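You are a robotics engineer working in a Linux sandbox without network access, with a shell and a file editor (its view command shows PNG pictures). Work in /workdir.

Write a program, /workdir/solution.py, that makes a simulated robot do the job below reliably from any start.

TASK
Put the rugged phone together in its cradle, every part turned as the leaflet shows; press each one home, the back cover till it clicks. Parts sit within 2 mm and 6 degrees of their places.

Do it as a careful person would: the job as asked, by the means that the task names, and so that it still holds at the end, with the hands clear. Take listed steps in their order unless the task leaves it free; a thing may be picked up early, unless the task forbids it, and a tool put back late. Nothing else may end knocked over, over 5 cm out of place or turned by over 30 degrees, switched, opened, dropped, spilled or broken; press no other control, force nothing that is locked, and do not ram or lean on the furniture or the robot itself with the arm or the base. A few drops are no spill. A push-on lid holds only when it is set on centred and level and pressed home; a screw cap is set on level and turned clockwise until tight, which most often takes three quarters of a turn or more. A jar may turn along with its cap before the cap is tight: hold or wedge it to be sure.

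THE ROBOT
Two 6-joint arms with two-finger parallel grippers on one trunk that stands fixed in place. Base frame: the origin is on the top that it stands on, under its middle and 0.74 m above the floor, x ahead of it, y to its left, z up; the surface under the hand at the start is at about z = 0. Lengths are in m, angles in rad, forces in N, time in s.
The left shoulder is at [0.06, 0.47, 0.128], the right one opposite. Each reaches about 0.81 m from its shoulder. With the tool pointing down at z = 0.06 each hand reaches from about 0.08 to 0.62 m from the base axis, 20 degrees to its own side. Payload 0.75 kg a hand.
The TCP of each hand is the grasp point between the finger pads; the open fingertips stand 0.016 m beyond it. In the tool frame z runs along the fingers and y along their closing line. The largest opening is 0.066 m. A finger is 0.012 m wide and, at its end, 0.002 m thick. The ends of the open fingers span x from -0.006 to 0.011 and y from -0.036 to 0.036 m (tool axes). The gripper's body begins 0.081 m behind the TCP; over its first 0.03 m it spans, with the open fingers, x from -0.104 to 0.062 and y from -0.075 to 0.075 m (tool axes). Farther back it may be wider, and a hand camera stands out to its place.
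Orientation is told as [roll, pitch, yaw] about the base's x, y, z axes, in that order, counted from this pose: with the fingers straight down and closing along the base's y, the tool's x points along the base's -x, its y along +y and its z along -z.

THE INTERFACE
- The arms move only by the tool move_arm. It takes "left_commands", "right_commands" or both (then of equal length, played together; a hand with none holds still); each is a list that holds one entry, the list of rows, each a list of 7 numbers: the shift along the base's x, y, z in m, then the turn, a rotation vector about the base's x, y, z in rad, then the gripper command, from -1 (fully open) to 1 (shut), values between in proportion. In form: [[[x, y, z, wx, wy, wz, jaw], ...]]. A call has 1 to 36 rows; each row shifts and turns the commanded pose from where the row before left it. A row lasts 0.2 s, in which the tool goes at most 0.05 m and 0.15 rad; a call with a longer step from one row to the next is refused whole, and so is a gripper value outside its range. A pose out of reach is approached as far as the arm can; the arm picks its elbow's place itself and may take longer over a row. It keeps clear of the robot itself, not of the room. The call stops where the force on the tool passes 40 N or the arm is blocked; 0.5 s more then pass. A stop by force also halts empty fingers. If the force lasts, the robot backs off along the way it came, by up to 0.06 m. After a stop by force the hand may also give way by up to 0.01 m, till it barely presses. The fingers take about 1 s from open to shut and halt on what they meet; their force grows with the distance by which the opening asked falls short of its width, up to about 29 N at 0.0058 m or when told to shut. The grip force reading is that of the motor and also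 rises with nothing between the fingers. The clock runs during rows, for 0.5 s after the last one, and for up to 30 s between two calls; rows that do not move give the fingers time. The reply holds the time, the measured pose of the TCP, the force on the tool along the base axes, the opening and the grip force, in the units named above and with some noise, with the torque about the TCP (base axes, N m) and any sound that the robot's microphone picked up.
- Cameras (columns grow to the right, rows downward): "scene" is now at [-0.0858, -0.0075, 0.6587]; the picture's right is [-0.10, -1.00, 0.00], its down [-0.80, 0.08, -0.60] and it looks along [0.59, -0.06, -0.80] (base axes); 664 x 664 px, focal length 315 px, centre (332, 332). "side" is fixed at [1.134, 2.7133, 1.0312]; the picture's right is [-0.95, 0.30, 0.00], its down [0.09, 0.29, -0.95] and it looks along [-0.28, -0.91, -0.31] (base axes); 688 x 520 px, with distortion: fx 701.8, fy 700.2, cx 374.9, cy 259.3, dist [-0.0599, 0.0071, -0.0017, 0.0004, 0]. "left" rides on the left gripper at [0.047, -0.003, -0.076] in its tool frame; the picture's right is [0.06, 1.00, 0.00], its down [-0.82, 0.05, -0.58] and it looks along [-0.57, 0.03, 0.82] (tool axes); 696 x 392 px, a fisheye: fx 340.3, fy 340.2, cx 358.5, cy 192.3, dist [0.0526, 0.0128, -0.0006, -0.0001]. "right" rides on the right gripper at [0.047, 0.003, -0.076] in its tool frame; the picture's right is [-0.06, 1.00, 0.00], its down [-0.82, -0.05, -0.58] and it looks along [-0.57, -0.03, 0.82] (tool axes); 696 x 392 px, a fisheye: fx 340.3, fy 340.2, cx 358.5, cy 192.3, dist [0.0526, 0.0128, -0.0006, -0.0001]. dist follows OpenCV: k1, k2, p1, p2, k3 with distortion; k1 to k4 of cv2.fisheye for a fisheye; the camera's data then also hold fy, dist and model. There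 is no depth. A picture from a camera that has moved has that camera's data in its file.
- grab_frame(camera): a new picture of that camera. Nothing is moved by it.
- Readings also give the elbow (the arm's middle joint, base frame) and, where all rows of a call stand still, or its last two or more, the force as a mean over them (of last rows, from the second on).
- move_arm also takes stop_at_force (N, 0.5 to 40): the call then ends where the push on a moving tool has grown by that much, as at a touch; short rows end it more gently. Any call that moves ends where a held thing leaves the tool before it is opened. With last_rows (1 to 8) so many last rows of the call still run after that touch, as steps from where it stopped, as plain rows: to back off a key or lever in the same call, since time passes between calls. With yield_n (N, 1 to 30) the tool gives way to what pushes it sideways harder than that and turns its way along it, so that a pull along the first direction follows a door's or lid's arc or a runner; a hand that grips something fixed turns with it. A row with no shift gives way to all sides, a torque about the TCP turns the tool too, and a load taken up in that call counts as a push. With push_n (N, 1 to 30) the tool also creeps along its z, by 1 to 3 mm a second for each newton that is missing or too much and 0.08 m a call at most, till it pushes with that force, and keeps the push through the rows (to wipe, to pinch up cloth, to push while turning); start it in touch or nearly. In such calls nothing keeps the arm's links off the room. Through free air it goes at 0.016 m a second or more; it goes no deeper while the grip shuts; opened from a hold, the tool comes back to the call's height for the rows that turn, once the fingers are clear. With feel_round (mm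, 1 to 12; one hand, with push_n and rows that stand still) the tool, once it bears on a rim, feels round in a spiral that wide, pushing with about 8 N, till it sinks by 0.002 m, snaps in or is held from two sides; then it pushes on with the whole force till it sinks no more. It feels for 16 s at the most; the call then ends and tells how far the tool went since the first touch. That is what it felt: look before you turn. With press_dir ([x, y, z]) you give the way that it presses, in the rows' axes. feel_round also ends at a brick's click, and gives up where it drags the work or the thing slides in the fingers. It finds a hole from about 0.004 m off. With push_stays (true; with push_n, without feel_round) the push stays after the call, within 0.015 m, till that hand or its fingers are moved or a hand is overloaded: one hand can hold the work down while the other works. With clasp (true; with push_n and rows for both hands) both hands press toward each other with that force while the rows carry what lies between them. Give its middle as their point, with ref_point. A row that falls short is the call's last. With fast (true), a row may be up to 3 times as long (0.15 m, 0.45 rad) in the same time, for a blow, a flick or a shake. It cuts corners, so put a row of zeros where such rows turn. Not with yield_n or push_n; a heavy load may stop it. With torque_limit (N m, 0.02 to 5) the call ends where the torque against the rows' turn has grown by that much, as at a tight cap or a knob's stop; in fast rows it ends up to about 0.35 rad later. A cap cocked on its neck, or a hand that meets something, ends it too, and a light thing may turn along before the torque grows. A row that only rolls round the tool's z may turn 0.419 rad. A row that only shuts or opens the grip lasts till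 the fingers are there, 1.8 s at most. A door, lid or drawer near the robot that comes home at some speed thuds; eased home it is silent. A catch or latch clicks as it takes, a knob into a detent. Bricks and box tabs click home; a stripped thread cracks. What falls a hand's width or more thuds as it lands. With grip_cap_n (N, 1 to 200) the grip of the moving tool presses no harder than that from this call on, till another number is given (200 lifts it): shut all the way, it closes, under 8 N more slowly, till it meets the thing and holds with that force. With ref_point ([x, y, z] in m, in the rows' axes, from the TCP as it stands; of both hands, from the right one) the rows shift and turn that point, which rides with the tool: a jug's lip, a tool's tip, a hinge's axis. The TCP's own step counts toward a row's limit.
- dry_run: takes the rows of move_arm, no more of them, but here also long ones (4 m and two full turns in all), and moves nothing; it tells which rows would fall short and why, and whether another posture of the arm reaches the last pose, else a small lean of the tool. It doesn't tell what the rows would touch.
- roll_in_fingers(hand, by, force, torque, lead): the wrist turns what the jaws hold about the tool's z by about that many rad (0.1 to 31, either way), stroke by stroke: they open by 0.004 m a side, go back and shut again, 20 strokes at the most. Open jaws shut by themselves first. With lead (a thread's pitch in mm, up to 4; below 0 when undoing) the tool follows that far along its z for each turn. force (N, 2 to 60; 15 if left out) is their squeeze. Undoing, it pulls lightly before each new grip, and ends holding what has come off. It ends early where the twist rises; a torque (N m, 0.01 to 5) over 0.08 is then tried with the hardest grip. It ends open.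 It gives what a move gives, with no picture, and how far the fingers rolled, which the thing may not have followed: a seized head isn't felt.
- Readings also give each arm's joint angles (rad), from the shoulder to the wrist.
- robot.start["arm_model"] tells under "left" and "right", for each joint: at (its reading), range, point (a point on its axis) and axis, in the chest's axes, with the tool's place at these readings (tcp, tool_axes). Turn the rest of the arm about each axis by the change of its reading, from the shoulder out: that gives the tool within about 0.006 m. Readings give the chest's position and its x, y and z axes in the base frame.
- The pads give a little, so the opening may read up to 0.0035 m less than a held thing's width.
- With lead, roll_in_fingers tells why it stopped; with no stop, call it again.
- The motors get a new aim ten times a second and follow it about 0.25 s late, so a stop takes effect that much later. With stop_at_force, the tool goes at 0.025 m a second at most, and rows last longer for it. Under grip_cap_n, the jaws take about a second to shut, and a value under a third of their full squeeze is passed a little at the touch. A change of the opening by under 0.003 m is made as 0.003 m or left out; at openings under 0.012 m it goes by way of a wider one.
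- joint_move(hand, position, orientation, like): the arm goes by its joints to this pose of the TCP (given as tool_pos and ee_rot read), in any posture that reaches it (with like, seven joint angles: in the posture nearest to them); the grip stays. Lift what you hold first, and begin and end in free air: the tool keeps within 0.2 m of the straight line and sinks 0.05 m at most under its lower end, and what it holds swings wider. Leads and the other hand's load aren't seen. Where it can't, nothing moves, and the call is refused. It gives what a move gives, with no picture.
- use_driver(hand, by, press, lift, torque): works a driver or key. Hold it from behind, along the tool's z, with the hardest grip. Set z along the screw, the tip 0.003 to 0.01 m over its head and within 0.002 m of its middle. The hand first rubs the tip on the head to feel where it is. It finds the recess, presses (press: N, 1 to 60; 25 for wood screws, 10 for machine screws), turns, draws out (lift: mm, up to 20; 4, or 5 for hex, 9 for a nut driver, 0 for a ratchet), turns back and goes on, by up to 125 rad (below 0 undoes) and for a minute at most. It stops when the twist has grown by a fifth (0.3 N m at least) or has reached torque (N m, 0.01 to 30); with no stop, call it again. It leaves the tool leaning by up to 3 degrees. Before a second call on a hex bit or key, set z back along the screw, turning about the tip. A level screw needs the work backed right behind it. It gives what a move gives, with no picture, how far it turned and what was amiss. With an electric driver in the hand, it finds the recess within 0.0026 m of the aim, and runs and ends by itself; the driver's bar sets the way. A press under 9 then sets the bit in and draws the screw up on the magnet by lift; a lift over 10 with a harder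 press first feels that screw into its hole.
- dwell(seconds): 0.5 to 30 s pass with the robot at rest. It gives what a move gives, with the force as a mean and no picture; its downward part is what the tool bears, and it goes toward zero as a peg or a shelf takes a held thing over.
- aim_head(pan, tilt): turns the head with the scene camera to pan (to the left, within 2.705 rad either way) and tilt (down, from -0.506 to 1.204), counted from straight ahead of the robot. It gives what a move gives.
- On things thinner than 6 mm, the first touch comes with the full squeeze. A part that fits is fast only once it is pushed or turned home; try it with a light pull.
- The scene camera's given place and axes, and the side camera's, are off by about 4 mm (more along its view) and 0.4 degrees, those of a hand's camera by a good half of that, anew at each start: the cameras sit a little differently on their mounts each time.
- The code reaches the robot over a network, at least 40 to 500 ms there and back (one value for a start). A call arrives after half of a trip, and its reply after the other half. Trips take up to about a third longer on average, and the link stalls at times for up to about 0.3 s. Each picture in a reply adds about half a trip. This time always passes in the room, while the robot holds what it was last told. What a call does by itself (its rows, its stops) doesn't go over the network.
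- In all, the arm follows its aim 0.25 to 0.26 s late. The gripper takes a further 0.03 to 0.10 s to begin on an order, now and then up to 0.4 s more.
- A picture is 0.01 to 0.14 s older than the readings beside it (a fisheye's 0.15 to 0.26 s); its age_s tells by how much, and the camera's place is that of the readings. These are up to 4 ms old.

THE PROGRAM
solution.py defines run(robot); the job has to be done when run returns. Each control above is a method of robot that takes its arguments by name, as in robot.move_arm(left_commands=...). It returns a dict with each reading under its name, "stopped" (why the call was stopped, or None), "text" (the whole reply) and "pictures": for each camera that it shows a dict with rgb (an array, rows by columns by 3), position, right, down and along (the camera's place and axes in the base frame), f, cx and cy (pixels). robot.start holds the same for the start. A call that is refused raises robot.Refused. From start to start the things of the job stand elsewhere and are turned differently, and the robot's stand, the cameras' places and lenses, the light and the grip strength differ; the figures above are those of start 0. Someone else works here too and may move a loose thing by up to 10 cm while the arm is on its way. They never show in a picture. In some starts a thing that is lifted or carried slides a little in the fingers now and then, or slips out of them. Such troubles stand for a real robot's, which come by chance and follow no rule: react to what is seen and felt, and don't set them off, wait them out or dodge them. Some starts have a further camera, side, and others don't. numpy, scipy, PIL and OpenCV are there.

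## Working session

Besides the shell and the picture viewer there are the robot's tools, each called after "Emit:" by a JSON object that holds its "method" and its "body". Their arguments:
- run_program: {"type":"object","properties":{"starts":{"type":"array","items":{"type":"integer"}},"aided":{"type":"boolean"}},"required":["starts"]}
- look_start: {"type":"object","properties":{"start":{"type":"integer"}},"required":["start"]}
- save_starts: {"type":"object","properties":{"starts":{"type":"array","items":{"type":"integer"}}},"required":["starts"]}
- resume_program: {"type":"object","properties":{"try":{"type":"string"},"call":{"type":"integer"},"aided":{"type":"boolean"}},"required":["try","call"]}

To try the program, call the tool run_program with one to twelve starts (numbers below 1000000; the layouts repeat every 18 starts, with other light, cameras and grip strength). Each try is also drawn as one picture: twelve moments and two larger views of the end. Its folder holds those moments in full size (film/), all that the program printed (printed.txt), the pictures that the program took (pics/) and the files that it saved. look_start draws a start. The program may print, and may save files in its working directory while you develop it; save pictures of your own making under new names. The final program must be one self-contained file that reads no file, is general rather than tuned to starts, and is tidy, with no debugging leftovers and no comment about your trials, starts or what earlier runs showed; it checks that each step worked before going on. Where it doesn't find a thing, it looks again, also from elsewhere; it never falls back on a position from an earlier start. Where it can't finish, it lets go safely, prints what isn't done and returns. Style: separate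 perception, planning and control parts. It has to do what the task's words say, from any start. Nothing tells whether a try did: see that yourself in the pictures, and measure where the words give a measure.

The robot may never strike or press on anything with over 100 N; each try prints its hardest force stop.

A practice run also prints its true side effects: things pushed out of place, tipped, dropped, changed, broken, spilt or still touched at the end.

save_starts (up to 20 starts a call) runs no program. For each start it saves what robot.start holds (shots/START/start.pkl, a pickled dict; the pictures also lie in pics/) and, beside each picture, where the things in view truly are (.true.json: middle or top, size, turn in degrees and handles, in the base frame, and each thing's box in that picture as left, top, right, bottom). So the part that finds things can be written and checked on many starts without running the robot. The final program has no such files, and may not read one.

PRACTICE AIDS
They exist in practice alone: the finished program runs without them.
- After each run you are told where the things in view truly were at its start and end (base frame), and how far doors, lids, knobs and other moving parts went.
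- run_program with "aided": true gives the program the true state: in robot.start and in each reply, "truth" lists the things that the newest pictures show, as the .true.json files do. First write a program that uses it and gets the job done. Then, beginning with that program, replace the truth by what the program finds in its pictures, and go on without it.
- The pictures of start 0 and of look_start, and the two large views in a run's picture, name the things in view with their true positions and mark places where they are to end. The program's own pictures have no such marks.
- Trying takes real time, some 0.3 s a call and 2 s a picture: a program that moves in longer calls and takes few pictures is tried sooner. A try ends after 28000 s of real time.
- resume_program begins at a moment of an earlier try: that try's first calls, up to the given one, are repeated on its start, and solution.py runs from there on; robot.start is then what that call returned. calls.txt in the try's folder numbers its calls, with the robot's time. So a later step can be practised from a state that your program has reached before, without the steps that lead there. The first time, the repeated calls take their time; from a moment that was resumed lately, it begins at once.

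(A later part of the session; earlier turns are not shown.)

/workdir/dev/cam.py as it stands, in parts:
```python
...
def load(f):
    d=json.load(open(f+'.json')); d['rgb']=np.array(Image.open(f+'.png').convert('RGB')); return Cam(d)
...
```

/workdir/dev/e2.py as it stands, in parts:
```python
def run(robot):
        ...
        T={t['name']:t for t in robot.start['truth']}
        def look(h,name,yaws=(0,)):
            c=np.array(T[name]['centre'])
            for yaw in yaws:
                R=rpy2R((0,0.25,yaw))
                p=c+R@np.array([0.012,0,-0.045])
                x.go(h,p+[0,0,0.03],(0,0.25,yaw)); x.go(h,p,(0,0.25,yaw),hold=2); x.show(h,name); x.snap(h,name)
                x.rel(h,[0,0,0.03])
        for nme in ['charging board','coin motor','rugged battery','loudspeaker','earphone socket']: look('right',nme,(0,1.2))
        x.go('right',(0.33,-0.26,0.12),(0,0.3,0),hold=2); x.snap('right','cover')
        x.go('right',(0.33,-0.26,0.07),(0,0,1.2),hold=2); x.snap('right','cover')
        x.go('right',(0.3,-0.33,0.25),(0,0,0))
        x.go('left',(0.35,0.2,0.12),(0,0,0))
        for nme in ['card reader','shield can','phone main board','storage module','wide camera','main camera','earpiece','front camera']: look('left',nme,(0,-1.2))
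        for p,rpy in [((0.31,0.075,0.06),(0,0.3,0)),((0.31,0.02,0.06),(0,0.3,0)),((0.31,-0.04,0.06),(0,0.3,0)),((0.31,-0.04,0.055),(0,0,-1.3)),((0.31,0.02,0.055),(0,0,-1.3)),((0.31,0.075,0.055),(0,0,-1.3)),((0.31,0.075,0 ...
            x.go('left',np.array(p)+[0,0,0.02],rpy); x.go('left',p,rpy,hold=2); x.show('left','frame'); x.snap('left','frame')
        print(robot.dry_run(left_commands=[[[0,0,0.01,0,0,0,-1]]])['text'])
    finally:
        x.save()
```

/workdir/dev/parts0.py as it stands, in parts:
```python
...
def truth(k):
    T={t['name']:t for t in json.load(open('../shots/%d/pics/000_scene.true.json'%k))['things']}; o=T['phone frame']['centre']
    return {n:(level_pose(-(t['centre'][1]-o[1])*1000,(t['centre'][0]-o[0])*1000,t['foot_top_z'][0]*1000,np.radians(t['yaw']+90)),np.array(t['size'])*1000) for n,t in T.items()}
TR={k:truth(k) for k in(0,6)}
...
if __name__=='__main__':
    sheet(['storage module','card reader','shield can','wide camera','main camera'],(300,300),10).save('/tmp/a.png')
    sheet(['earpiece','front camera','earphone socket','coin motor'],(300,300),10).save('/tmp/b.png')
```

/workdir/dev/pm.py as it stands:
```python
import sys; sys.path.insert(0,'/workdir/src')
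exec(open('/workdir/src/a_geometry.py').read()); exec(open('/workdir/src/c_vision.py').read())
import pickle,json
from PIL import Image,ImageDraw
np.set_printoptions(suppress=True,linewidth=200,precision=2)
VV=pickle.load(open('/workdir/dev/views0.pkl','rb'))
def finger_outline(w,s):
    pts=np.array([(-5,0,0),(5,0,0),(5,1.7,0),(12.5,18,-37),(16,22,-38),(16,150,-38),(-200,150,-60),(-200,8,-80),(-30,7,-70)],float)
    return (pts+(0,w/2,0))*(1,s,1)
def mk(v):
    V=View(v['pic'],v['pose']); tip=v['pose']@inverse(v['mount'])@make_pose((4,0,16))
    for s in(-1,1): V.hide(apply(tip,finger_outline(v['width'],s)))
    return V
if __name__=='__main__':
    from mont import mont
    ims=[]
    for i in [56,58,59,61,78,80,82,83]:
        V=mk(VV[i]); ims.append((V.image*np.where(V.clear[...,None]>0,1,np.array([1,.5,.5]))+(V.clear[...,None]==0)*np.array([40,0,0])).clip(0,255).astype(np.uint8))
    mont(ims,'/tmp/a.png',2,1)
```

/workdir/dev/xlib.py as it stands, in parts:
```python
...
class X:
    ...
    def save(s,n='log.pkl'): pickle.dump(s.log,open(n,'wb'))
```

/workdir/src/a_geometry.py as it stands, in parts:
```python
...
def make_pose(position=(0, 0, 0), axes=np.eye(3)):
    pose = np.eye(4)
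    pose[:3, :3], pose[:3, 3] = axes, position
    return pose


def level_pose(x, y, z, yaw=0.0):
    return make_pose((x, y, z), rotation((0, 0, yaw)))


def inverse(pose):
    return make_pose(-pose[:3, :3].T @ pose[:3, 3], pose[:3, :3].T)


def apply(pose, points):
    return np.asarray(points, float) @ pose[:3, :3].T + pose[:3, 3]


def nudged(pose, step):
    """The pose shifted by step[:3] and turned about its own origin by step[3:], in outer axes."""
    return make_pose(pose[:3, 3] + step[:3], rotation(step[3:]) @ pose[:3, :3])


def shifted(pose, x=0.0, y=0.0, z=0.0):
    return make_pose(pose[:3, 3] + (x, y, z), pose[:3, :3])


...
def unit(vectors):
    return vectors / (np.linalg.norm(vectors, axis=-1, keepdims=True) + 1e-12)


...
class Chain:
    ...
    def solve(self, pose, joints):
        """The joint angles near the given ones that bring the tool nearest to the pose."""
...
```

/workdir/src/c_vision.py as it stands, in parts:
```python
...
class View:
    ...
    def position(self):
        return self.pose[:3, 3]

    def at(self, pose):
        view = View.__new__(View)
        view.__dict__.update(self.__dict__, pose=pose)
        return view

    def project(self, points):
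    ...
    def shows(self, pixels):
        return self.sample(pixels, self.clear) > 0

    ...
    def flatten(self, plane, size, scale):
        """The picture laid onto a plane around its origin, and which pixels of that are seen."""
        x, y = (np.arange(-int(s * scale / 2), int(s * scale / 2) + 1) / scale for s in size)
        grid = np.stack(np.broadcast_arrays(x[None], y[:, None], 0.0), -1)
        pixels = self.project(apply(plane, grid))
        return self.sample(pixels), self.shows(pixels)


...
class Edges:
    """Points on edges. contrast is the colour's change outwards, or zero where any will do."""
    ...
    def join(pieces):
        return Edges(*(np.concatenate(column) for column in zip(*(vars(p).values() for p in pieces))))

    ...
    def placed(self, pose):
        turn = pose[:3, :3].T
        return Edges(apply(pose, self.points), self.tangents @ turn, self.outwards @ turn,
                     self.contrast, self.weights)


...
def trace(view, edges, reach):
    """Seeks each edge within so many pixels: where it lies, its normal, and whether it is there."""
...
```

View /tmp/a.png

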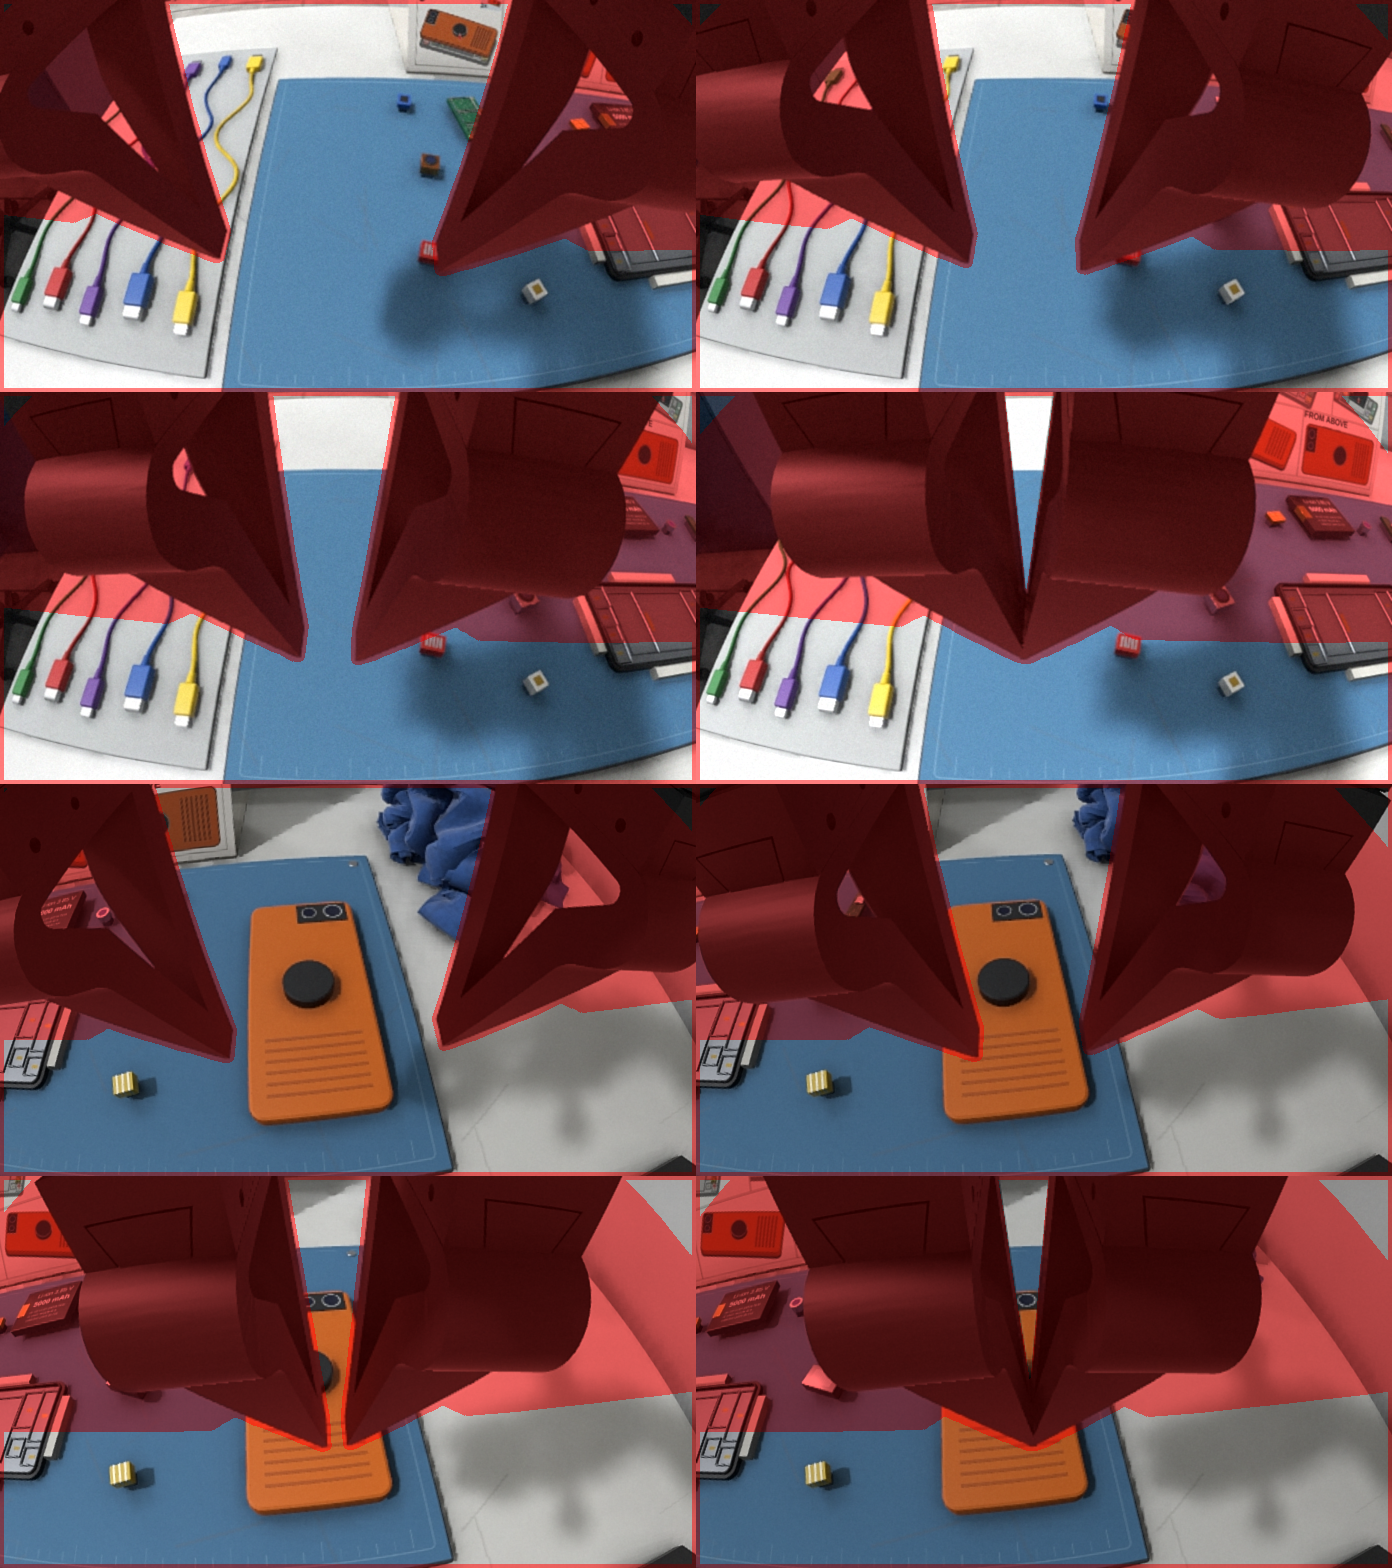

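```bash
cd /workdir/dev; sed -i 's/(12.5,18,-37),(16,22,-38),(16,150,-38),(-200,150,-60)/(14,21.5,-45),(14.5,150,-46),(-200,150,-60)/' pm.py; python pm.py; cp /tmp/a.png /tmp/b.png; python -c "
from PIL import Image; Image.open('/tmp/b.png').resize((696,784)).save('/tmp/b.png')"
cat > pm2.py <<'E'
from pm import *
from scipy.optimize import least_squares
def truth(k):
    T={t['name']:t for t in json.load(open('../shots/%d/pics/000_scene.true.json'%k))['things']}; o=T['phone frame']['centre']
    return {n:(level_pose(-(t['centre'][1]-o[1])*1000,(t['centre'][0]-o[0])*1000,t['foot_top_z'][0]*1000+1.2,np.radians(t['yaw']+90)),np.array(t['size'])*1000) for n,t in T.items()}
TR={k:truth(k) for k in(0,6)}
# shape: kind, x,y,w,h,z ; kind B body box, R flat rect, C flat circle, D body disc, S solid box on top, K solid disc on top
M={'storage module':[('B',0,0,16,12,5),('R',0,0,10,7,5.1)],
'card reader':[('B',0,0,19,13,5)],
'shield can':[('B',0,0,20,17,5)],
'wide camera':[('B',0,0,14,14,9),('K',0,0,10,10,10),('C',0,0,6.4,6.4,10)],
'main camera':[('B',0,0,17,17,9),('K',0,0,13,13,10),('C',0,0,8.4,8.4,10)],
'earpiece':[('B',0,0,12,15,8),('R',0,0,8,11,8)],
'front camera':[('B',0,0,11,11,8),('R',0,0,6,6,8)],
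'earphone socket':[('B',0,0,14,12,8),('R',-4,0,1.4,12,8),('R',0,0,1.4,12,8),('R',4,0,1.4,12,8)],
'coin motor':[('D',0,0,13,13,8),('C',0,0,8.8,8.8,8)],
'phone main board':[('B',0,0,29,56,4.5),('R',12.8,0,3.2,18,4.8),('C',11.7,25.7,3.4,3.4,4.5),('C',11.7,-25.7,3.4,3.4,4.5),('R',-1.5,17,22.6,19.6,5),('R',-1.5,-2,21.6,15.6,5),('R',-1.5,-19.5,18.6,14.6,5)],
'charging board':[('B',0,0,14,42,5),('S',2.5,0,8.5,8.5,7)],
'loudspeaker':[('B',0,0,18,30,8),('R',0,0,12,20,8.3)],
'rugged battery':[('B',0,0,68,56,8),('R',-29,0,11,18,8.3)],
'back cover':[('B',0,0,172,82,8),('K',0,0,34,34,19),('R',-72.5,17,21,40,8.5)]}
def edges(shapes,eye,fixed=None):
    E=[];tags=[]
    for i,(k,x,y,w,h,z) in enumerate(shapes):
        fw,fh=(w,h) if fixed is None else fixed[i][3:5]
        if k in'BRS':
            for o,a,b,L in[((1,0,0),(w/2,-h/2),(w/2,h/2),fh),((-1,0,0),(-w/2,-h/2),(-w/2,h/2),fh),((0,1,0),(-w/2,h/2),(w/2,h/2),fw),((0,-1,0),(-w/2,-h/2),(w/2,-h/2),fw)]:
                n=max(1,int((L-1.6)/1.2)); m=(9 if fw>100 else .8)/L; t=np.linspace(m,1-m,n+2)[1:-1,None]
                A=np.array([x+a[0],y+a[1],z]);B=np.array([x+b[0],y+b[1],z]); face=(eye@np.array(o)-(fw/2 if o[0] else fh/2))/eye[2]
                if L<3: continue
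                def add(dz,tag): E.append(Edges(A+(B-A)*t+(0,0,dz),np.tile(unit(B-A),(n,1)),np.tile(np.array(o,float),(n,1)),np.zeros((n,3)),np.ones(n))); tags.extend([tag]*n)
                add(0,'%d'%i+('crease' if k!='R' and face>0 else 'top'))
                if k=='B' and face>.25: add(shapes[0][5]*-1+shapes.z0,'foot')
        else:
            n=int(np.pi*fw/1.2); a=np.arange(n)*2*np.pi/n; o=np.c_[np.cos(a),np.sin(a),0*a]
            E.append(Edges(o*w/2+(x,y,z),np.c_[-o[:,1],o[:,0],0*a],o,np.zeros((n,3)),np.ones(n))); tags.extend(['%d'%i+('crease' if k!='C' and oo@eye>fw/2 else 'top') for oo in o])
    return Edges.join(E),np.array(tags)
class SL(list): z0=0
VS=[mk(v) for v in VV]
import sys
for name,sh in M.items():
    if len(sys.argv)>1 and name not in sys.argv[1:]: continue
    vs=[]
    for V,v in zip(VS,VV):
        if name not in TR[v['start']] or (name=='back cover' and v['start']==6): continue
        T,s=TR[v['start']][name]; p=apply(T,(0,0,s[2])); d=V.position-p
        if np.linalg.norm(d)**2/d[2]<260 and V.shows(V.project(p[None]))[0] and v['tag'][0]!='finger': vs.append((V,T))
    sh0=SL(sh); n=len(sh)
    def unpack(x):
        s=SL([(k,a+(x[5*i] if i else 0),b+(x[5*i+1] if i else 0),w+x[5*i+2],h+x[5*i+3],z+x[5*i+4]) for i,(k,a,b,w,h,z) in enumerate(sh)]); s.z0=x[0]; return s
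    x=np.zeros(5*n+4+3*len(vs))
    def pose(j,x): return nudged(vs[j][1],np.r_[x[5*n:5*n+2]+x[5*n+4+3*j:][:2],x[5*n+6+3*j],0,0,x[5*n+2]/50])
    eyes=[apply(inverse(T),V.position) for V,T in vs]
    for reach in(4,3,2,1.6,1.6):
        m=[]
        for j,(V,T) in enumerate(vs):
            e,tags=edges(unpack(x),eyes[j],sh); e=e.placed(pose(j,x)); q,nn,ok=trace(V,e,reach); ok&=V.shows(V.project(e.points)); m.append((q,nn,ok,tags))
        def f(x,wt=True):
            o=[]
            for j,(V,T) in enumerate(vs):
                q,nn,ok,tags=m[j]; e=edges(unpack(x),eyes[j],sh)[0].placed(pose(j,x)); r=((q-V.project(e.points))*nn).sum(1)
                o.append((r*(np.where(np.char.endswith(tags,'crease'),.3,1) if wt else 1))[ok])
            return np.concatenate(o+([x[:5*n+4]*.3,x[5*n+4:]*5] if wt else []))
        x=least_squares(f,x,loss='cauchy',f_scale=reach/4,max_nfev=5).x
    r=f(x,False); tg=np.concatenate([t[ok] for q,nn,ok,t in m]); al=np.concatenate([t for q,nn,ok,t in m])
    print(name,len(vs),'z0 %.2f'%x[0],'pose',x[5*n:5*n+3],'jit',x[5*n+4:].reshape(-1,3).std(0))
    print('   ',[(s[0],*[round(float(v),2) for v in s[1:]]) for s in unpack(x)])
    print('   ',{str(t):'%.2f/%.2f'%(np.median(r[tg==t]),np.median(abs(r[tg==t]-np.median(r[tg==t])))) for t in np.unique(tg)},flush=True)
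E
(timeout 560 python pm2.py 'storage module' 'card reader' 'shield can' 'wide camera' 'main camera' earpiece 'front camera' 'back cover' > /tmp/o1 2>&1 &  timeout 560 python pm2.py 'earphone socket' 'coin motor' 'phone main board' 'charging board' loudspeaker 'rugged battery' >/tmp/o2 2>&1; wait); cat /tmp/o1 /tmp/o2
```

```text
storage module 6 z0 1.36 pose [ 0.32 -0.1   0.21] jit [0.09 0.04 0.01]
    [('B', 0.0, 0.0, 15.95, 11.92, 5.99), ('R', -0.04, 0.05, 9.65, 7.18, 6.37)]
    {'0crease': '0.08/0.34', '0top': '-0.01/0.12', '1top': '0.02/0.07', 'foot': '0.02/0.06'}
Traceback (most recent call last):
  File "/workdir/dev/pm2.py", line 47, in <module>
    if np.linalg.norm(d)**2/d[2]<260 and V.shows(V.project(p[None]))[0] and v['tag'][0]!='finger': vs.append((V,T))
                                                                            ~~~~~~~~^^^
IndexError: string index out of range
earphone socket 18 z0 1.67 pose [-0.19  0.07 -0.03] jit [0.16 0.15 0.18]
    [('B', 0.0, 0.0, 13.92, 12.05, 8.79), ('R', -3.98, -0.0, 1.55, 12.0, 9.03), ('R', 0.02, 0.0, 1.53, 12.0, 9.04), ('R', 4.01, -0.0, 1.52, 12.0, 9.02)]
    {'0crease': '-0.12/0.21', '0top': '0.02/0.10', '1top': '0.02/0.10', '2top': '0.01/0.11', '3top': '0.01/0.10', 'foot': '0.01/0.10'}
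coin motor 11 z0 0.00 pose [-0.09 -0.07 -0.  ] jit [0.13 0.23 0.01]
    [('D', 0.0, 0.0, 13.03, 13.0, 9.45), ('C', 0.01, 0.03, 8.62, 8.8, 9.29)]
    {'0crease': '0.05/0.20', '0top': '-0.01/0.11', '1top': '-0.01/0.13'}
phone main board 13 z0 0.98 pose [ 0.53 -0.28  0.05] jit [0.34 0.33 0.4 ]
    [('B', 0.0, 0.0, 28.98, 55.5, 4.69), ('R', 12.68, -0.15, 3.45, 19.39, 4.96), ('C', 11.0, 25.65, 4.03, 3.4, 5.29), ('C', 11.31, -26.01, 3.47, 3.4, 5.68), ('R', -2.17, 16.52, 21.58, 20.08, 5.79), ('R', -1.63, -1.63, 20.44, 16.0, 4.59), ('R', -1.42, -19.15, 19.0, 13.75, 5.75)]
    {'0crease': '0.24/0.56', '0top': '0.00/0.20', '1top': '0.02/0.21', '2top': '0.01/0.48', '3top': '-0.01/0.34', '4top': '-0.01/0.20', '5top': '-0.00/0.33', '6top': '-0.02/0.24', 'foot': '-0.00/0.14'}
charging board 11 z0 -0.85 pose [-0.16 -0.02  0.11] jit [0.21 0.16 0.3 ]
    [('B', 0.0, 0.0, 13.57, 41.94, 5.24), ('S', 2.51, 0.43, 8.64, 8.7, 7.96)]
    {'0crease': '-0.12/0.32', '0top': '0.02/0.18', '1crease': '-0.01/0.26', '1top': '0.01/0.17', 'foot': '-0.01/0.17'}
Traceback (most recent call last):
  File "/workdir/dev/pm2.py", line 47, in <module>
    if np.linalg.norm(d)**2/d[2]<260 and V.shows(V.project(p[None]))[0] and v['tag'][0]!='finger': vs.append((V,T))
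                                                                            ~~~~~~~~^^^
IndexError: string index out of range
```

View /tmp/b.png

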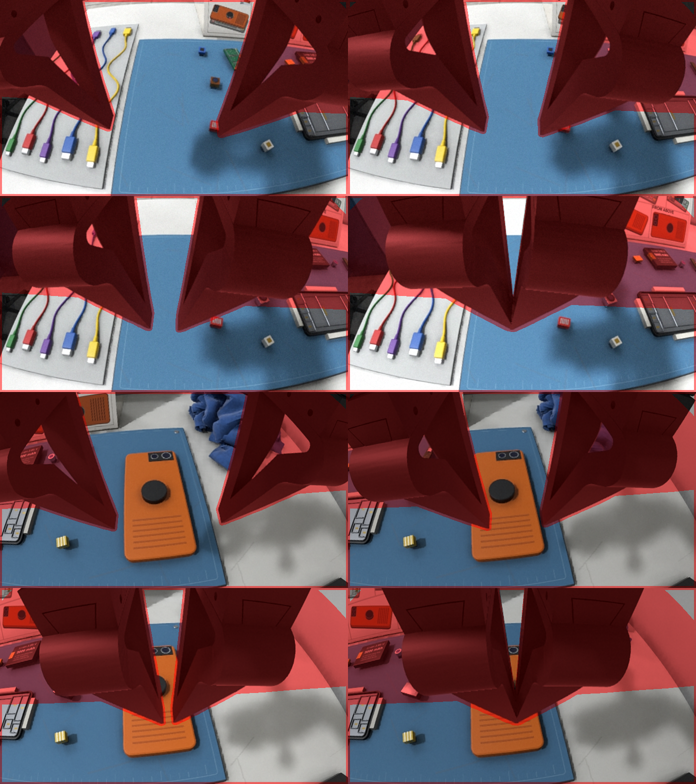

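```bash
cd /workdir/dev; sed -i "s/v\['tag'\]\[0\]!='finger'/v['tag'][:1]!=('finger',)/; s/\*1000+1.2/*1000+2.6/" pm2.py
python - <<'E'
s=open('pm2.py').read()
s=s.replace("('B',0,0,29,56,4.5),('R',12.8,0,3.2,18,4.8),('C',11.7,25.7,3.4,3.4,4.5),('C',11.7,-25.7,3.4,3.4,4.5),('R',-1.5,17,22.6,19.6,5),('R',-1.5,-2,21.6,15.6,5),('R',-1.5,-19.5,18.6,14.6,5)","('B',0,0,29,56,3.6),('R',12.8,0,3.2,18,3.8),('C',11.7,25.7,3.4,3.4,3.6),('C',11.7,-25.7,3.4,3.4,3.6),('R',-1.5,17,22.6,19.6,4.5),('R',-1.5,-2,21.6,15.6,4.5),('R',-1.5,-19.5,18.6,14.6,4.5)").replace("('B',0,0,14,42,5),('S',2.5,0,8.5,8.5,7)","('B',0,0,14,42,4),('S',2.5,0,8.5,8.5,6.6)")
s=s.replace("o*w/2+","o*(w/2)+")
open('pm2.py','w').write(s)
E
(timeout 560 python pm2.py 'storage module' 'card reader' 'shield can' 'wide camera' 'main camera' earpiece 'front camera' 'back cover' > /tmp/o1 2>&1 &  timeout 560 python pm2.py 'earphone socket' 'coin motor' 'phone main board' 'charging board' loudspeaker 'rugged battery' >/tmp/o2 2>&1; wait); cat /tmp/o1 /tmp/o2
```

```text
storage module 6 z0 -0.00 pose [ 0.31 -0.1   0.2 ] jit [0.09 0.04 0.02]
    [('B', 0.0, 0.0, 15.94, 11.92, 4.63), ('R', -0.04, 0.04, 9.65, 7.18, 5.01)]
    {'0crease': '0.08/0.35', '0top': '-0.01/0.12', '1top': '0.02/0.08', 'foot': '0.00/0.06'}
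card reader 10 z0 0.17 pose [ 0.24 -0.11 -0.  ] jit [0.41 0.34 0.02]
    [('B', 0.0, 0.0, 18.99, 13.05, 4.83)]
    {'0crease': '0.11/0.25', '0top': '0.01/0.07', 'foot': '-0.02/0.11'}
shield can 7 z0 0.54 pose [ 0.1  -0.18  0.11] jit [0.24 0.57 0.02]
    [('B', 0.0, 0.0, 19.93, 16.96, 5.26)]
    {'0crease': '0.08/0.17', '0top': '-0.00/0.06', 'foot': '0.00/0.08'}
wide camera 8 z0 0.55 pose [ 0.22 -0.34  0.13] jit [0.18 0.14 0.19]
    [('B', 0.0, 0.0, 13.78, 13.75, 8.17), ('K', 0.04, 0.02, 10.36, 10.0, 9.28), ('C', 0.05, 0.33, 7.87, 6.4, 11.65)]
    {'0crease': '0.20/0.22', '0top': '0.00/0.13', '1crease': '0.08/0.16', '1top': '0.01/0.12', '2top': '0.00/0.64', 'foot': '-0.01/0.18'}
main camera 15 z0 0.12 pose [-0.06 -0.09 -0.08] jit [0.15 0.17 0.05]
    [('B', 0.0, 0.0, 17.03, 17.02, 8.11), ('K', 0.08, -0.09, 13.47, 13.0, 9.23), ('C', 0.06, -0.04, 8.27, 8.4, 9.94)]
    {'0crease': '0.04/0.25', '0top': '0.01/0.24', '1crease': '0.14/0.19', '1top': '-0.01/0.11', '2top': '-0.01/0.18', 'foot': '-0.00/0.15'}
earpiece 9 z0 0.57 pose [ 0.11 -0.04 -0.15] jit [0.17 0.13 0.02]
    [('B', 0.0, 0.0, 11.88, 14.93, 7.42), ('R', -0.02, 0.01, 7.76, 10.68, 7.8)]
    {'0crease': '0.09/0.37', '0top': '-0.01/0.10', '1top': '-0.02/0.10', 'foot': '0.02/0.12'}
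front camera 19 z0 0.23 pose [ 0.03 -0.04  0.06] jit [0.12 0.15 0.06]
    [('B', 0.0, 0.0, 11.01, 11.0, 7.88), ('R', 0.04, -0.02, 5.88, 5.92, 8.09)]
    {'0crease': '0.05/0.20', '0top': '0.02/0.09', '1top': '0.00/0.11', 'foot': '-0.04/0.14'}
back cover 3 z0 -2.01 pose [-0.22 -0.44 -0.06] jit [0.11 0.15 0.19]
    [('B', 0.0, 0.0, 171.46, 81.34, 9.77), ('K', -0.03, 0.07, 33.96, 34.0, 18.82), ('R', -71.6, 16.13, 20.91, 40.06, 11.3)]
    {'0crease': '-0.39/0.11', '0top': '0.01/0.11', '1crease': '0.01/0.18', '1top': '0.00/0.13', '2top': '-0.01/0.15', 'foot': '0.00/0.04'}
earphone socket 18 z0 0.29 pose [-0.19  0.06 -0.02] jit [0.26 0.21 0.07]
    [('B', 0.0, 0.0, 13.93, 12.06, 7.4), ('R', -3.98, -0.0, 1.54, 12.0, 7.63), ('R', 0.01, 0.0, 1.52, 12.0, 7.64), ('R', 4.0, -0.0, 1.52, 12.0, 7.63)]
    {'0crease': '-0.12/0.22', '0top': '0.02/0.09', '1top': '0.02/0.10', '2top': '0.02/0.12', '3top': '0.01/0.10', 'foot': '0.01/0.11'}
coin motor 11 z0 0.00 pose [-0.09 -0.07 -0.  ] jit [0.13 0.23 0.01]
    [('D', 0.0, 0.0, 13.03, 13.0, 8.06), ('C', 0.01, 0.03, 8.61, 8.8, 7.9)]
    {'0crease': '0.05/0.20', '0top': '-0.01/0.11', '1top': '-0.00/0.13'}
phone main board 13 z0 0.19 pose [ 0.22 -0.13  0.06] jit [0.16 0.13 0.23]
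    [('B', 0.0, 0.0, 28.94, 56.03, 3.68), ('R', 12.62, 0.03, 3.43, 18.24, 4.09), ('C', 11.62, 25.68, 3.23, 3.4, 4.26), ('C', 11.5, -25.69, 3.44, 3.4, 4.18), ('R', -1.37, 16.94, 23.0, 19.99, 4.64), ('R', -1.68, -2.02, 21.84, 15.87, 5.51), ('R', -1.64, -18.93, 18.87, 14.96, 5.47)]
    {'0crease': '0.15/0.48', '0top': '-0.03/0.22', '1top': '0.00/0.20', '2top': '-0.02/0.24', '3top': '0.01/0.17', '4top': '0.02/0.28', '5top': '-0.00/0.18', '6top': '0.01/0.19', 'foot': '0.01/0.16'}
charging board 11 z0 0.62 pose [-0.16  0.04  0.04] jit [0.19 0.22 0.34]
    [('B', 0.0, 0.0, 13.54, 41.82, 4.21), ('S', 2.49, 0.43, 8.62, 8.65, 6.92)]
    {'0crease': '-0.10/0.34', '0top': '0.01/0.19', '1crease': '-0.02/0.22', '1top': '0.01/0.15', 'foot': '-0.03/0.18'}
loudspeaker 13 z0 0.38 pose [-0.15  0.01  0.02] jit [0.09 0.14 0.16]
    [('B', 0.0, 0.0, 17.79, 29.73, 8.34), ('R', 0.02, 0.04, 11.57, 19.61, 8.68)]
    {'0crease': '-0.01/0.30', '0top': '0.00/0.10', '1top': '0.00/0.09', 'foot': '0.04/0.14'}
rugged battery 5 z0 -0.30 pose [ 0.29 -0.23 -0.03] jit [0.49 0.17 0.7 ]
    [('B', 0.0, 0.0, 66.88, 54.64, 8.36), ('R', -29.13, -0.03, 10.37, 18.02, 8.81)]
    {'0crease': '-0.01/0.54', '0top': '-0.00/0.12', '1top': '0.01/0.12', 'foot': '-0.01/0.30'}
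```

```bash
cd /workdir/dev; python - <<'E'
from pm import *
VS=[mk(v) for v in VV]
def best(p,n):
    o=[]
    for i,V in enumerate(VS):
        d=V.position-p
        if all(V.shows(V.project(p+np.array([[a,b,0] for a in(-14,0,14) for b in(-14,0,14)])))): o.append((np.linalg.norm(d)**2/d[2],i))
    return [i for _,i in sorted(o)[:n]]
W=Image.new('RGB',(1600,1200))
for r,c in enumerate([(-70,-18),(-70,18),(64,-20)]):
    p=np.array([*c,18.75])
    for k,i in enumerate(best(p,4)):
        im,_=VS[i].flatten(make_pose(p),(39.9,39.9),10); im=Image.fromarray((255*(im[::-1]/255)**.7).astype(np.uint8)); ImageDraw.Draw(im).text((2,2),'%d %s'%(i,VS[i].position-p),fill=(255,255,0)); W.paste(im,(400*k,400*r))
W.save('/tmp/a.png')
E
```

```text
(no output)
```

View /tmp/a.png

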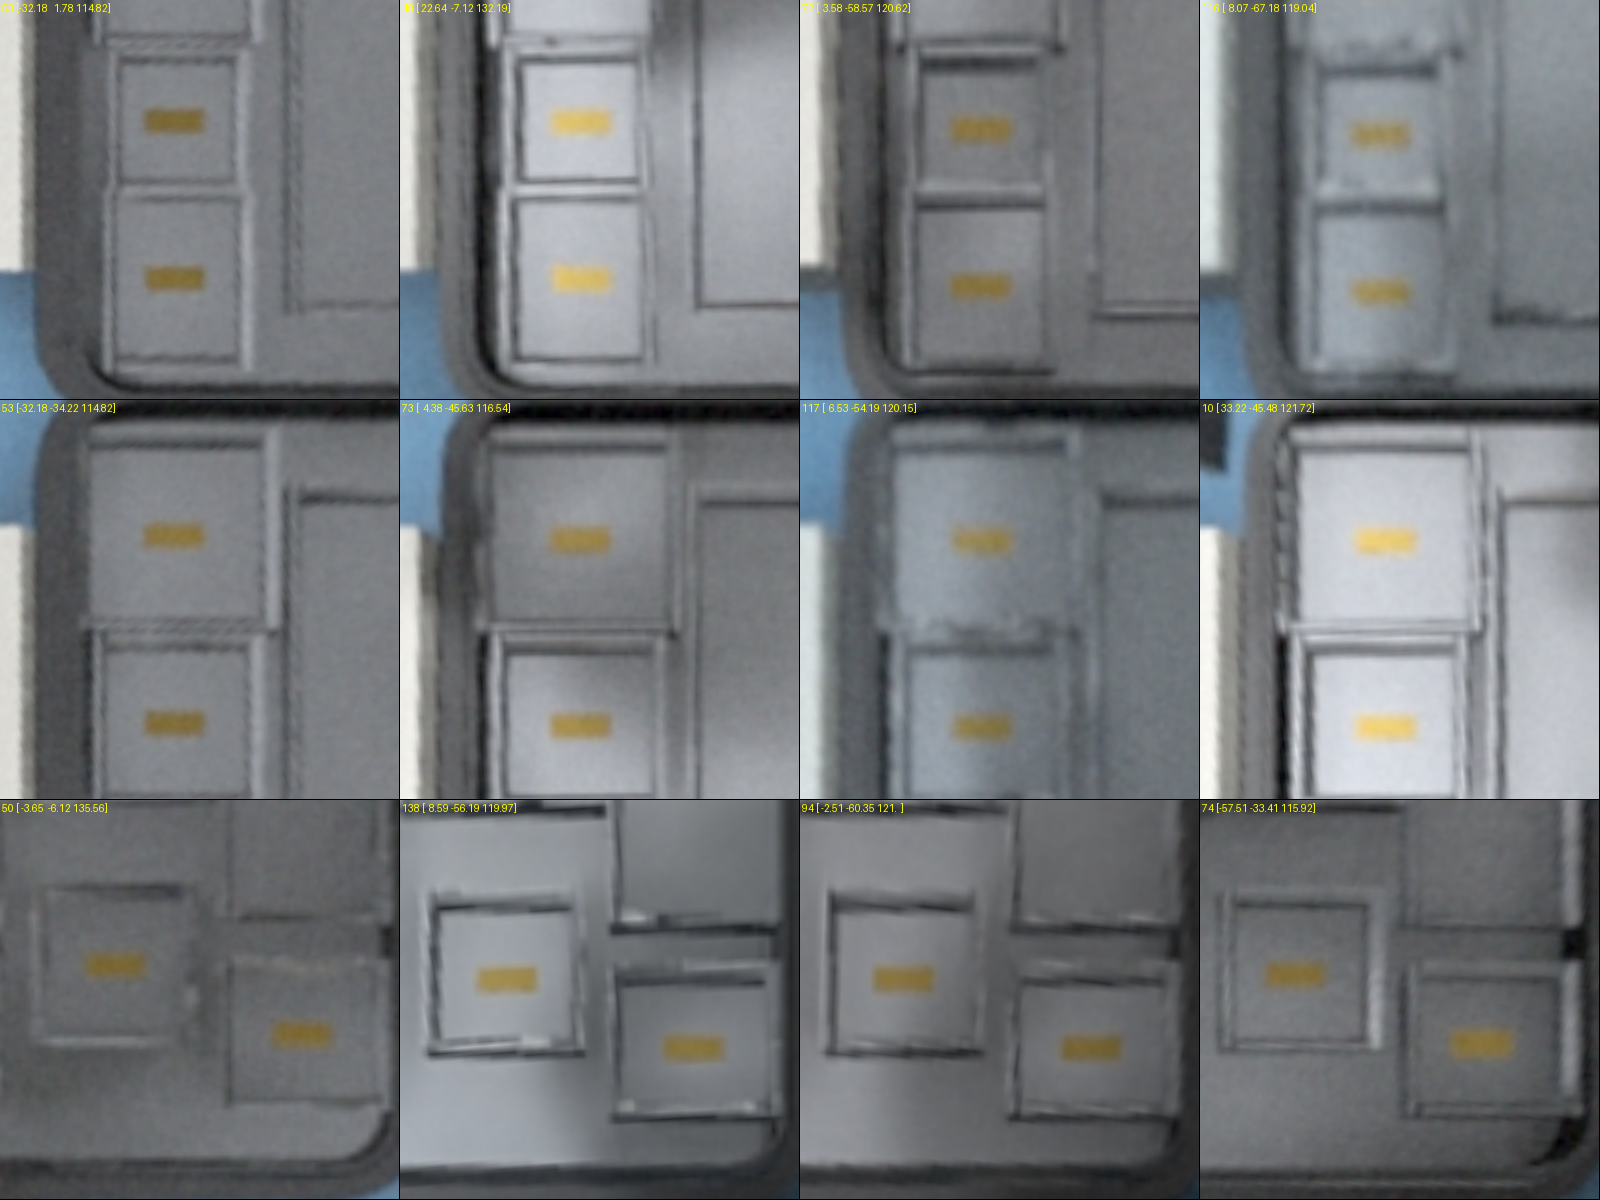

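```bash
cd /workdir/dev; cat > ba2.py <<'E'
from pm import *
from scipy.optimize import least_squares
from scipy.sparse import lil_matrix
P0=dict(la=43.39,lv0=42.92,lv1=50.6,sa=25.04,su0=87.94,su1=95.68,ci=0.,fu=86.,fv=41.,fz=15.4,nz=11.,nd=0.,pz=14.15,pw=3.,ph=1.2,bw=2.,bh=9.,foot=10.)
PADS=[(-72,25),(-72,6),(-72,-10),(-72,-26),(54.5,16),(54.5,-17),(73.5,10),(73.5,-24)]
def model(P,eye):
    E=[];tg=[]
    def add(a,b,o,c,tag,n):
        a=np.array(a,float);b=np.array(b,float); t=np.linspace(0,1,n+2)[1:-1,None]
        E.append(Edges(a+(b-a)*t,np.tile(unit(b-a),(n,1)),np.tile(np.array(o,float),(n,1)),np.tile(np.array(c,float),(n,1)),np.ones(n))); tg.extend([tag]*n)
    bars=[(-P['la'],P['la'],P['lv0'],P['lv1']),(-P['la'],P['la'],-P['lv1'],-P['lv0']),(P['su0'],P['su1'],-P['sa'],P['sa']),(-P['su1'],-P['su0'],-P['sa'],P['sa'])]
    for i,(u0,u1,v0,v1) in enumerate(bars):
        for j,(a,b,o) in enumerate([((u0,v1),(u1,v1),(0,1,0)),((u0,v0),(u1,v0),(0,-1,0)),((u1,v0),(u1,v1),(1,0,0)),((u0,v0),(u0,v1),(-1,0,0))]):
            n=(24 if i<2 else 14) if (i<2)==(j<2) else 3
            o=np.array(o); face=(eye-np.round([*a,0],-0).clip(-200,200))@o/eye[2]; inner=j==(i^1)
            face=(eye@o-{0:[50.6,-42.9,43.4,43.4],1:[-42.9,50.6,43.4,43.4],2:[25,25,95.7,-87.9],3:[25,25,-87.9,95.7]}[i][j])/eye[2]
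            k=P['ci']*o if face>0 else 0
            add(np.array([*a,17])-k,np.array([*b,17])-k,o,(-1,0,0),('crease' if face>.15 else 'graze' if face>0 else 'bar')+('-in' if inner else ''),n)
            if face>.3 and not inner: add((*a,P['foot']),(*b,P['foot']),o,(-1,0,1),'foot',n)
    for sg in(1,-1):
        for s2 in(1,-1):
            far=eye[1]*sg<41; z=P['fz'] if far else P['nz']; d=0 if far else P['nd']
            add((s2*48,sg*(P['fv']+d),z),(s2*78,sg*(P['fv']+d),z),(0,sg,0),(0,0,1),'frame' if far else 'nearframe',10)
            far=eye[0]*sg<86; z=P['fz'] if far else P['nz']; d=0 if far else P['nd']
            add((sg*(P['fu']+d),s2*26,z),(sg*(P['fu']+d),s2*34,z),(sg,0,0),(0,0,1),'frame' if far else 'nearframe',3)
    for u,v,w,h,a,b in[(u,v,P['pw'],P['ph'],3,1) for u,v in PADS]+[(-22,0,P['bw'],P['bh'],2,10)]:
        for sg in(1,-1):
            add((u-w,v+sg*h,P['pz']),(u+w,v+sg*h,P['pz']),(0,sg,0),(-1,0,1),'pad',a); add((u+sg*w,v-h,P['pz']),(u+sg*w,v+h,P['pz']),(sg,0,0),(-1,0,1),'pad',b)
    return Edges.join(E),np.array(tg)
vs=[mk(v) for v in VV if v['tag'] in('frame','cal')]; vs=[V.at(shifted(V.pose,z=-2.6)) for V in vs if np.hypot(*V.position[:2])<170]
print(len(vs)); P=dict(P0); keys=list(P); K=len(keys)
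for reach in(3,2,1.6,1.6):
    m=[]
    for V in vs:
        e,t=model(P,V.position); q,n,ok=trace(V,e,reach); sh=V.shows(V.project(e.points)); m.append((q,n,ok&sh,t,sh))
    # Gauss-Newton with analytic blocks
    A=np.zeros((K+6*len(vs),)*2); b=np.zeros(len(A)); R=[]
    for j,V in enumerate(vs):
        q,n,ok,t,_=m[j]; res=lambda P,V:((q-V0(V).project(model(P,vs[j].position)[0].points))*n).sum(1)[ok]; V0=lambda V:V
        r=res(P,V); Jm=np.stack([(res({**P,k:P[k]+.01},V)-r)/.01 for k in keys]+[(res(P,V.at(nudged(V.pose,e)))-r)/e.max() for e in np.diag([.01]*3+[1e-4]*3)],1)
        w=1/(1+(r/.35)**2)*np.where(np.isin(t[ok],['bar','pad','frame']),1,.2); ix=np.r_[:K,K+6*j:K+6*j+6]
        A[np.ix_(ix,ix)]+=Jm.T@(Jm*w[:,None]); b[ix]-=Jm.T@(w*r); R.append(r)
    x=np.linalg.solve(A+np.diag([.1]*K+[1,1,1,1e5,1e5,1e5]*len(vs)),b)
    P={k:P[k]+x[i] for i,k in enumerate(keys)}; vs=[V.at(nudged(V.pose,x[K+6*j:][:6])) for j,V in enumerate(vs)]
    print({k:round(float(v),2) for k,v in P.items()},x[K:].reshape(-1,6).mean(0))
r=np.concatenate(R); tg=np.concatenate([t[ok] for q,n,ok,t,_ in m]); al=np.concatenate([t[s] for q,n,ok,t,s in m])
for t in np.unique(tg): z=r[tg==t]; print(t,len(z),(al==t).sum(),'%.2f %.2f %.2f'%(np.median(z),np.median(abs(z)),np.mean(abs(z)>.6)))
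E
time python ba2.py
```

```text
42
{'la': 43.4, 'lv0': 42.89, 'lv1': 50.63, 'sa': 25.03, 'su0': 87.9, 'su1': 95.66, 'ci': 0.01, 'fu': 86.11, 'fv': 41.08, 'fz': 15.11, 'nz': 11.18, 'nd': -0.05, 'pz': 14.13, 'pw': 3.01, 'ph': 1.24, 'bw': 1.99, 'bh': 9.0, 'foot': 10.2} [ 0.01  0.01 -0.03  0.    0.   -0.  ]
{'la': 43.4, 'lv0': 42.89, 'lv1': 50.63, 'sa': 25.03, 'su0': 87.91, 'su1': 95.65, 'ci': -0.0, 'fu': 86.14, 'fv': 41.09, 'fz': 15.03, 'nz': 11.2, 'nd': -0.08, 'pz': 14.12, 'pw': 3.01, 'ph': 1.25, 'bw': 1.98, 'bh': 8.99, 'foot': 10.22} [-0.01  0.01 -0.02 -0.   -0.   -0.  ]
{'la': 43.4, 'lv0': 42.9, 'lv1': 50.63, 'sa': 25.03, 'su0': 87.91, 'su1': 95.65, 'ci': -0.01, 'fu': 86.16, 'fv': 41.1, 'fz': 14.99, 'nz': 11.19, 'nd': -0.09, 'pz': 14.12, 'pw': 3.01, 'ph': 1.25, 'bw': 1.98, 'bh': 8.99, 'foot': 10.23} [-0.01  0.01 -0.01 -0.   -0.   -0.  ]
{'la': 43.4, 'lv0': 42.9, 'lv1': 50.62, 'sa': 25.03, 'su0': 87.91, 'su1': 95.64, 'ci': -0.01, 'fu': 86.16, 'fv': 41.1, 'fz': 14.98, 'nz': 11.19, 'nd': -0.1, 'pz': 14.11, 'pw': 3.01, 'ph': 1.26, 'bw': 1.98, 'bh': 8.99, 'foot': 10.23} [-0.    0.01 -0.01 -0.   -0.   -0.  ]
bar 2049 2049 0.00 0.09 0.00
bar-in 461 560 0.59 0.59 0.49
crease 529 531 0.07 0.14 0.02
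crease-in 1368 1535 -0.01 0.16 0.04
foot 134 262 -0.08 0.17 0.03
frame 896 950 -0.02 0.17 0.12
graze 207 207 0.12 0.15 0.02
graze-in 118 136 -0.13 0.17 0.05
nearframe 331 411 0.00 0.19 0.15
pad 2659 2748 0.02 0.14 0.04
real	0m8.338s
user	0m8.282s
sys	0m0.224s
```

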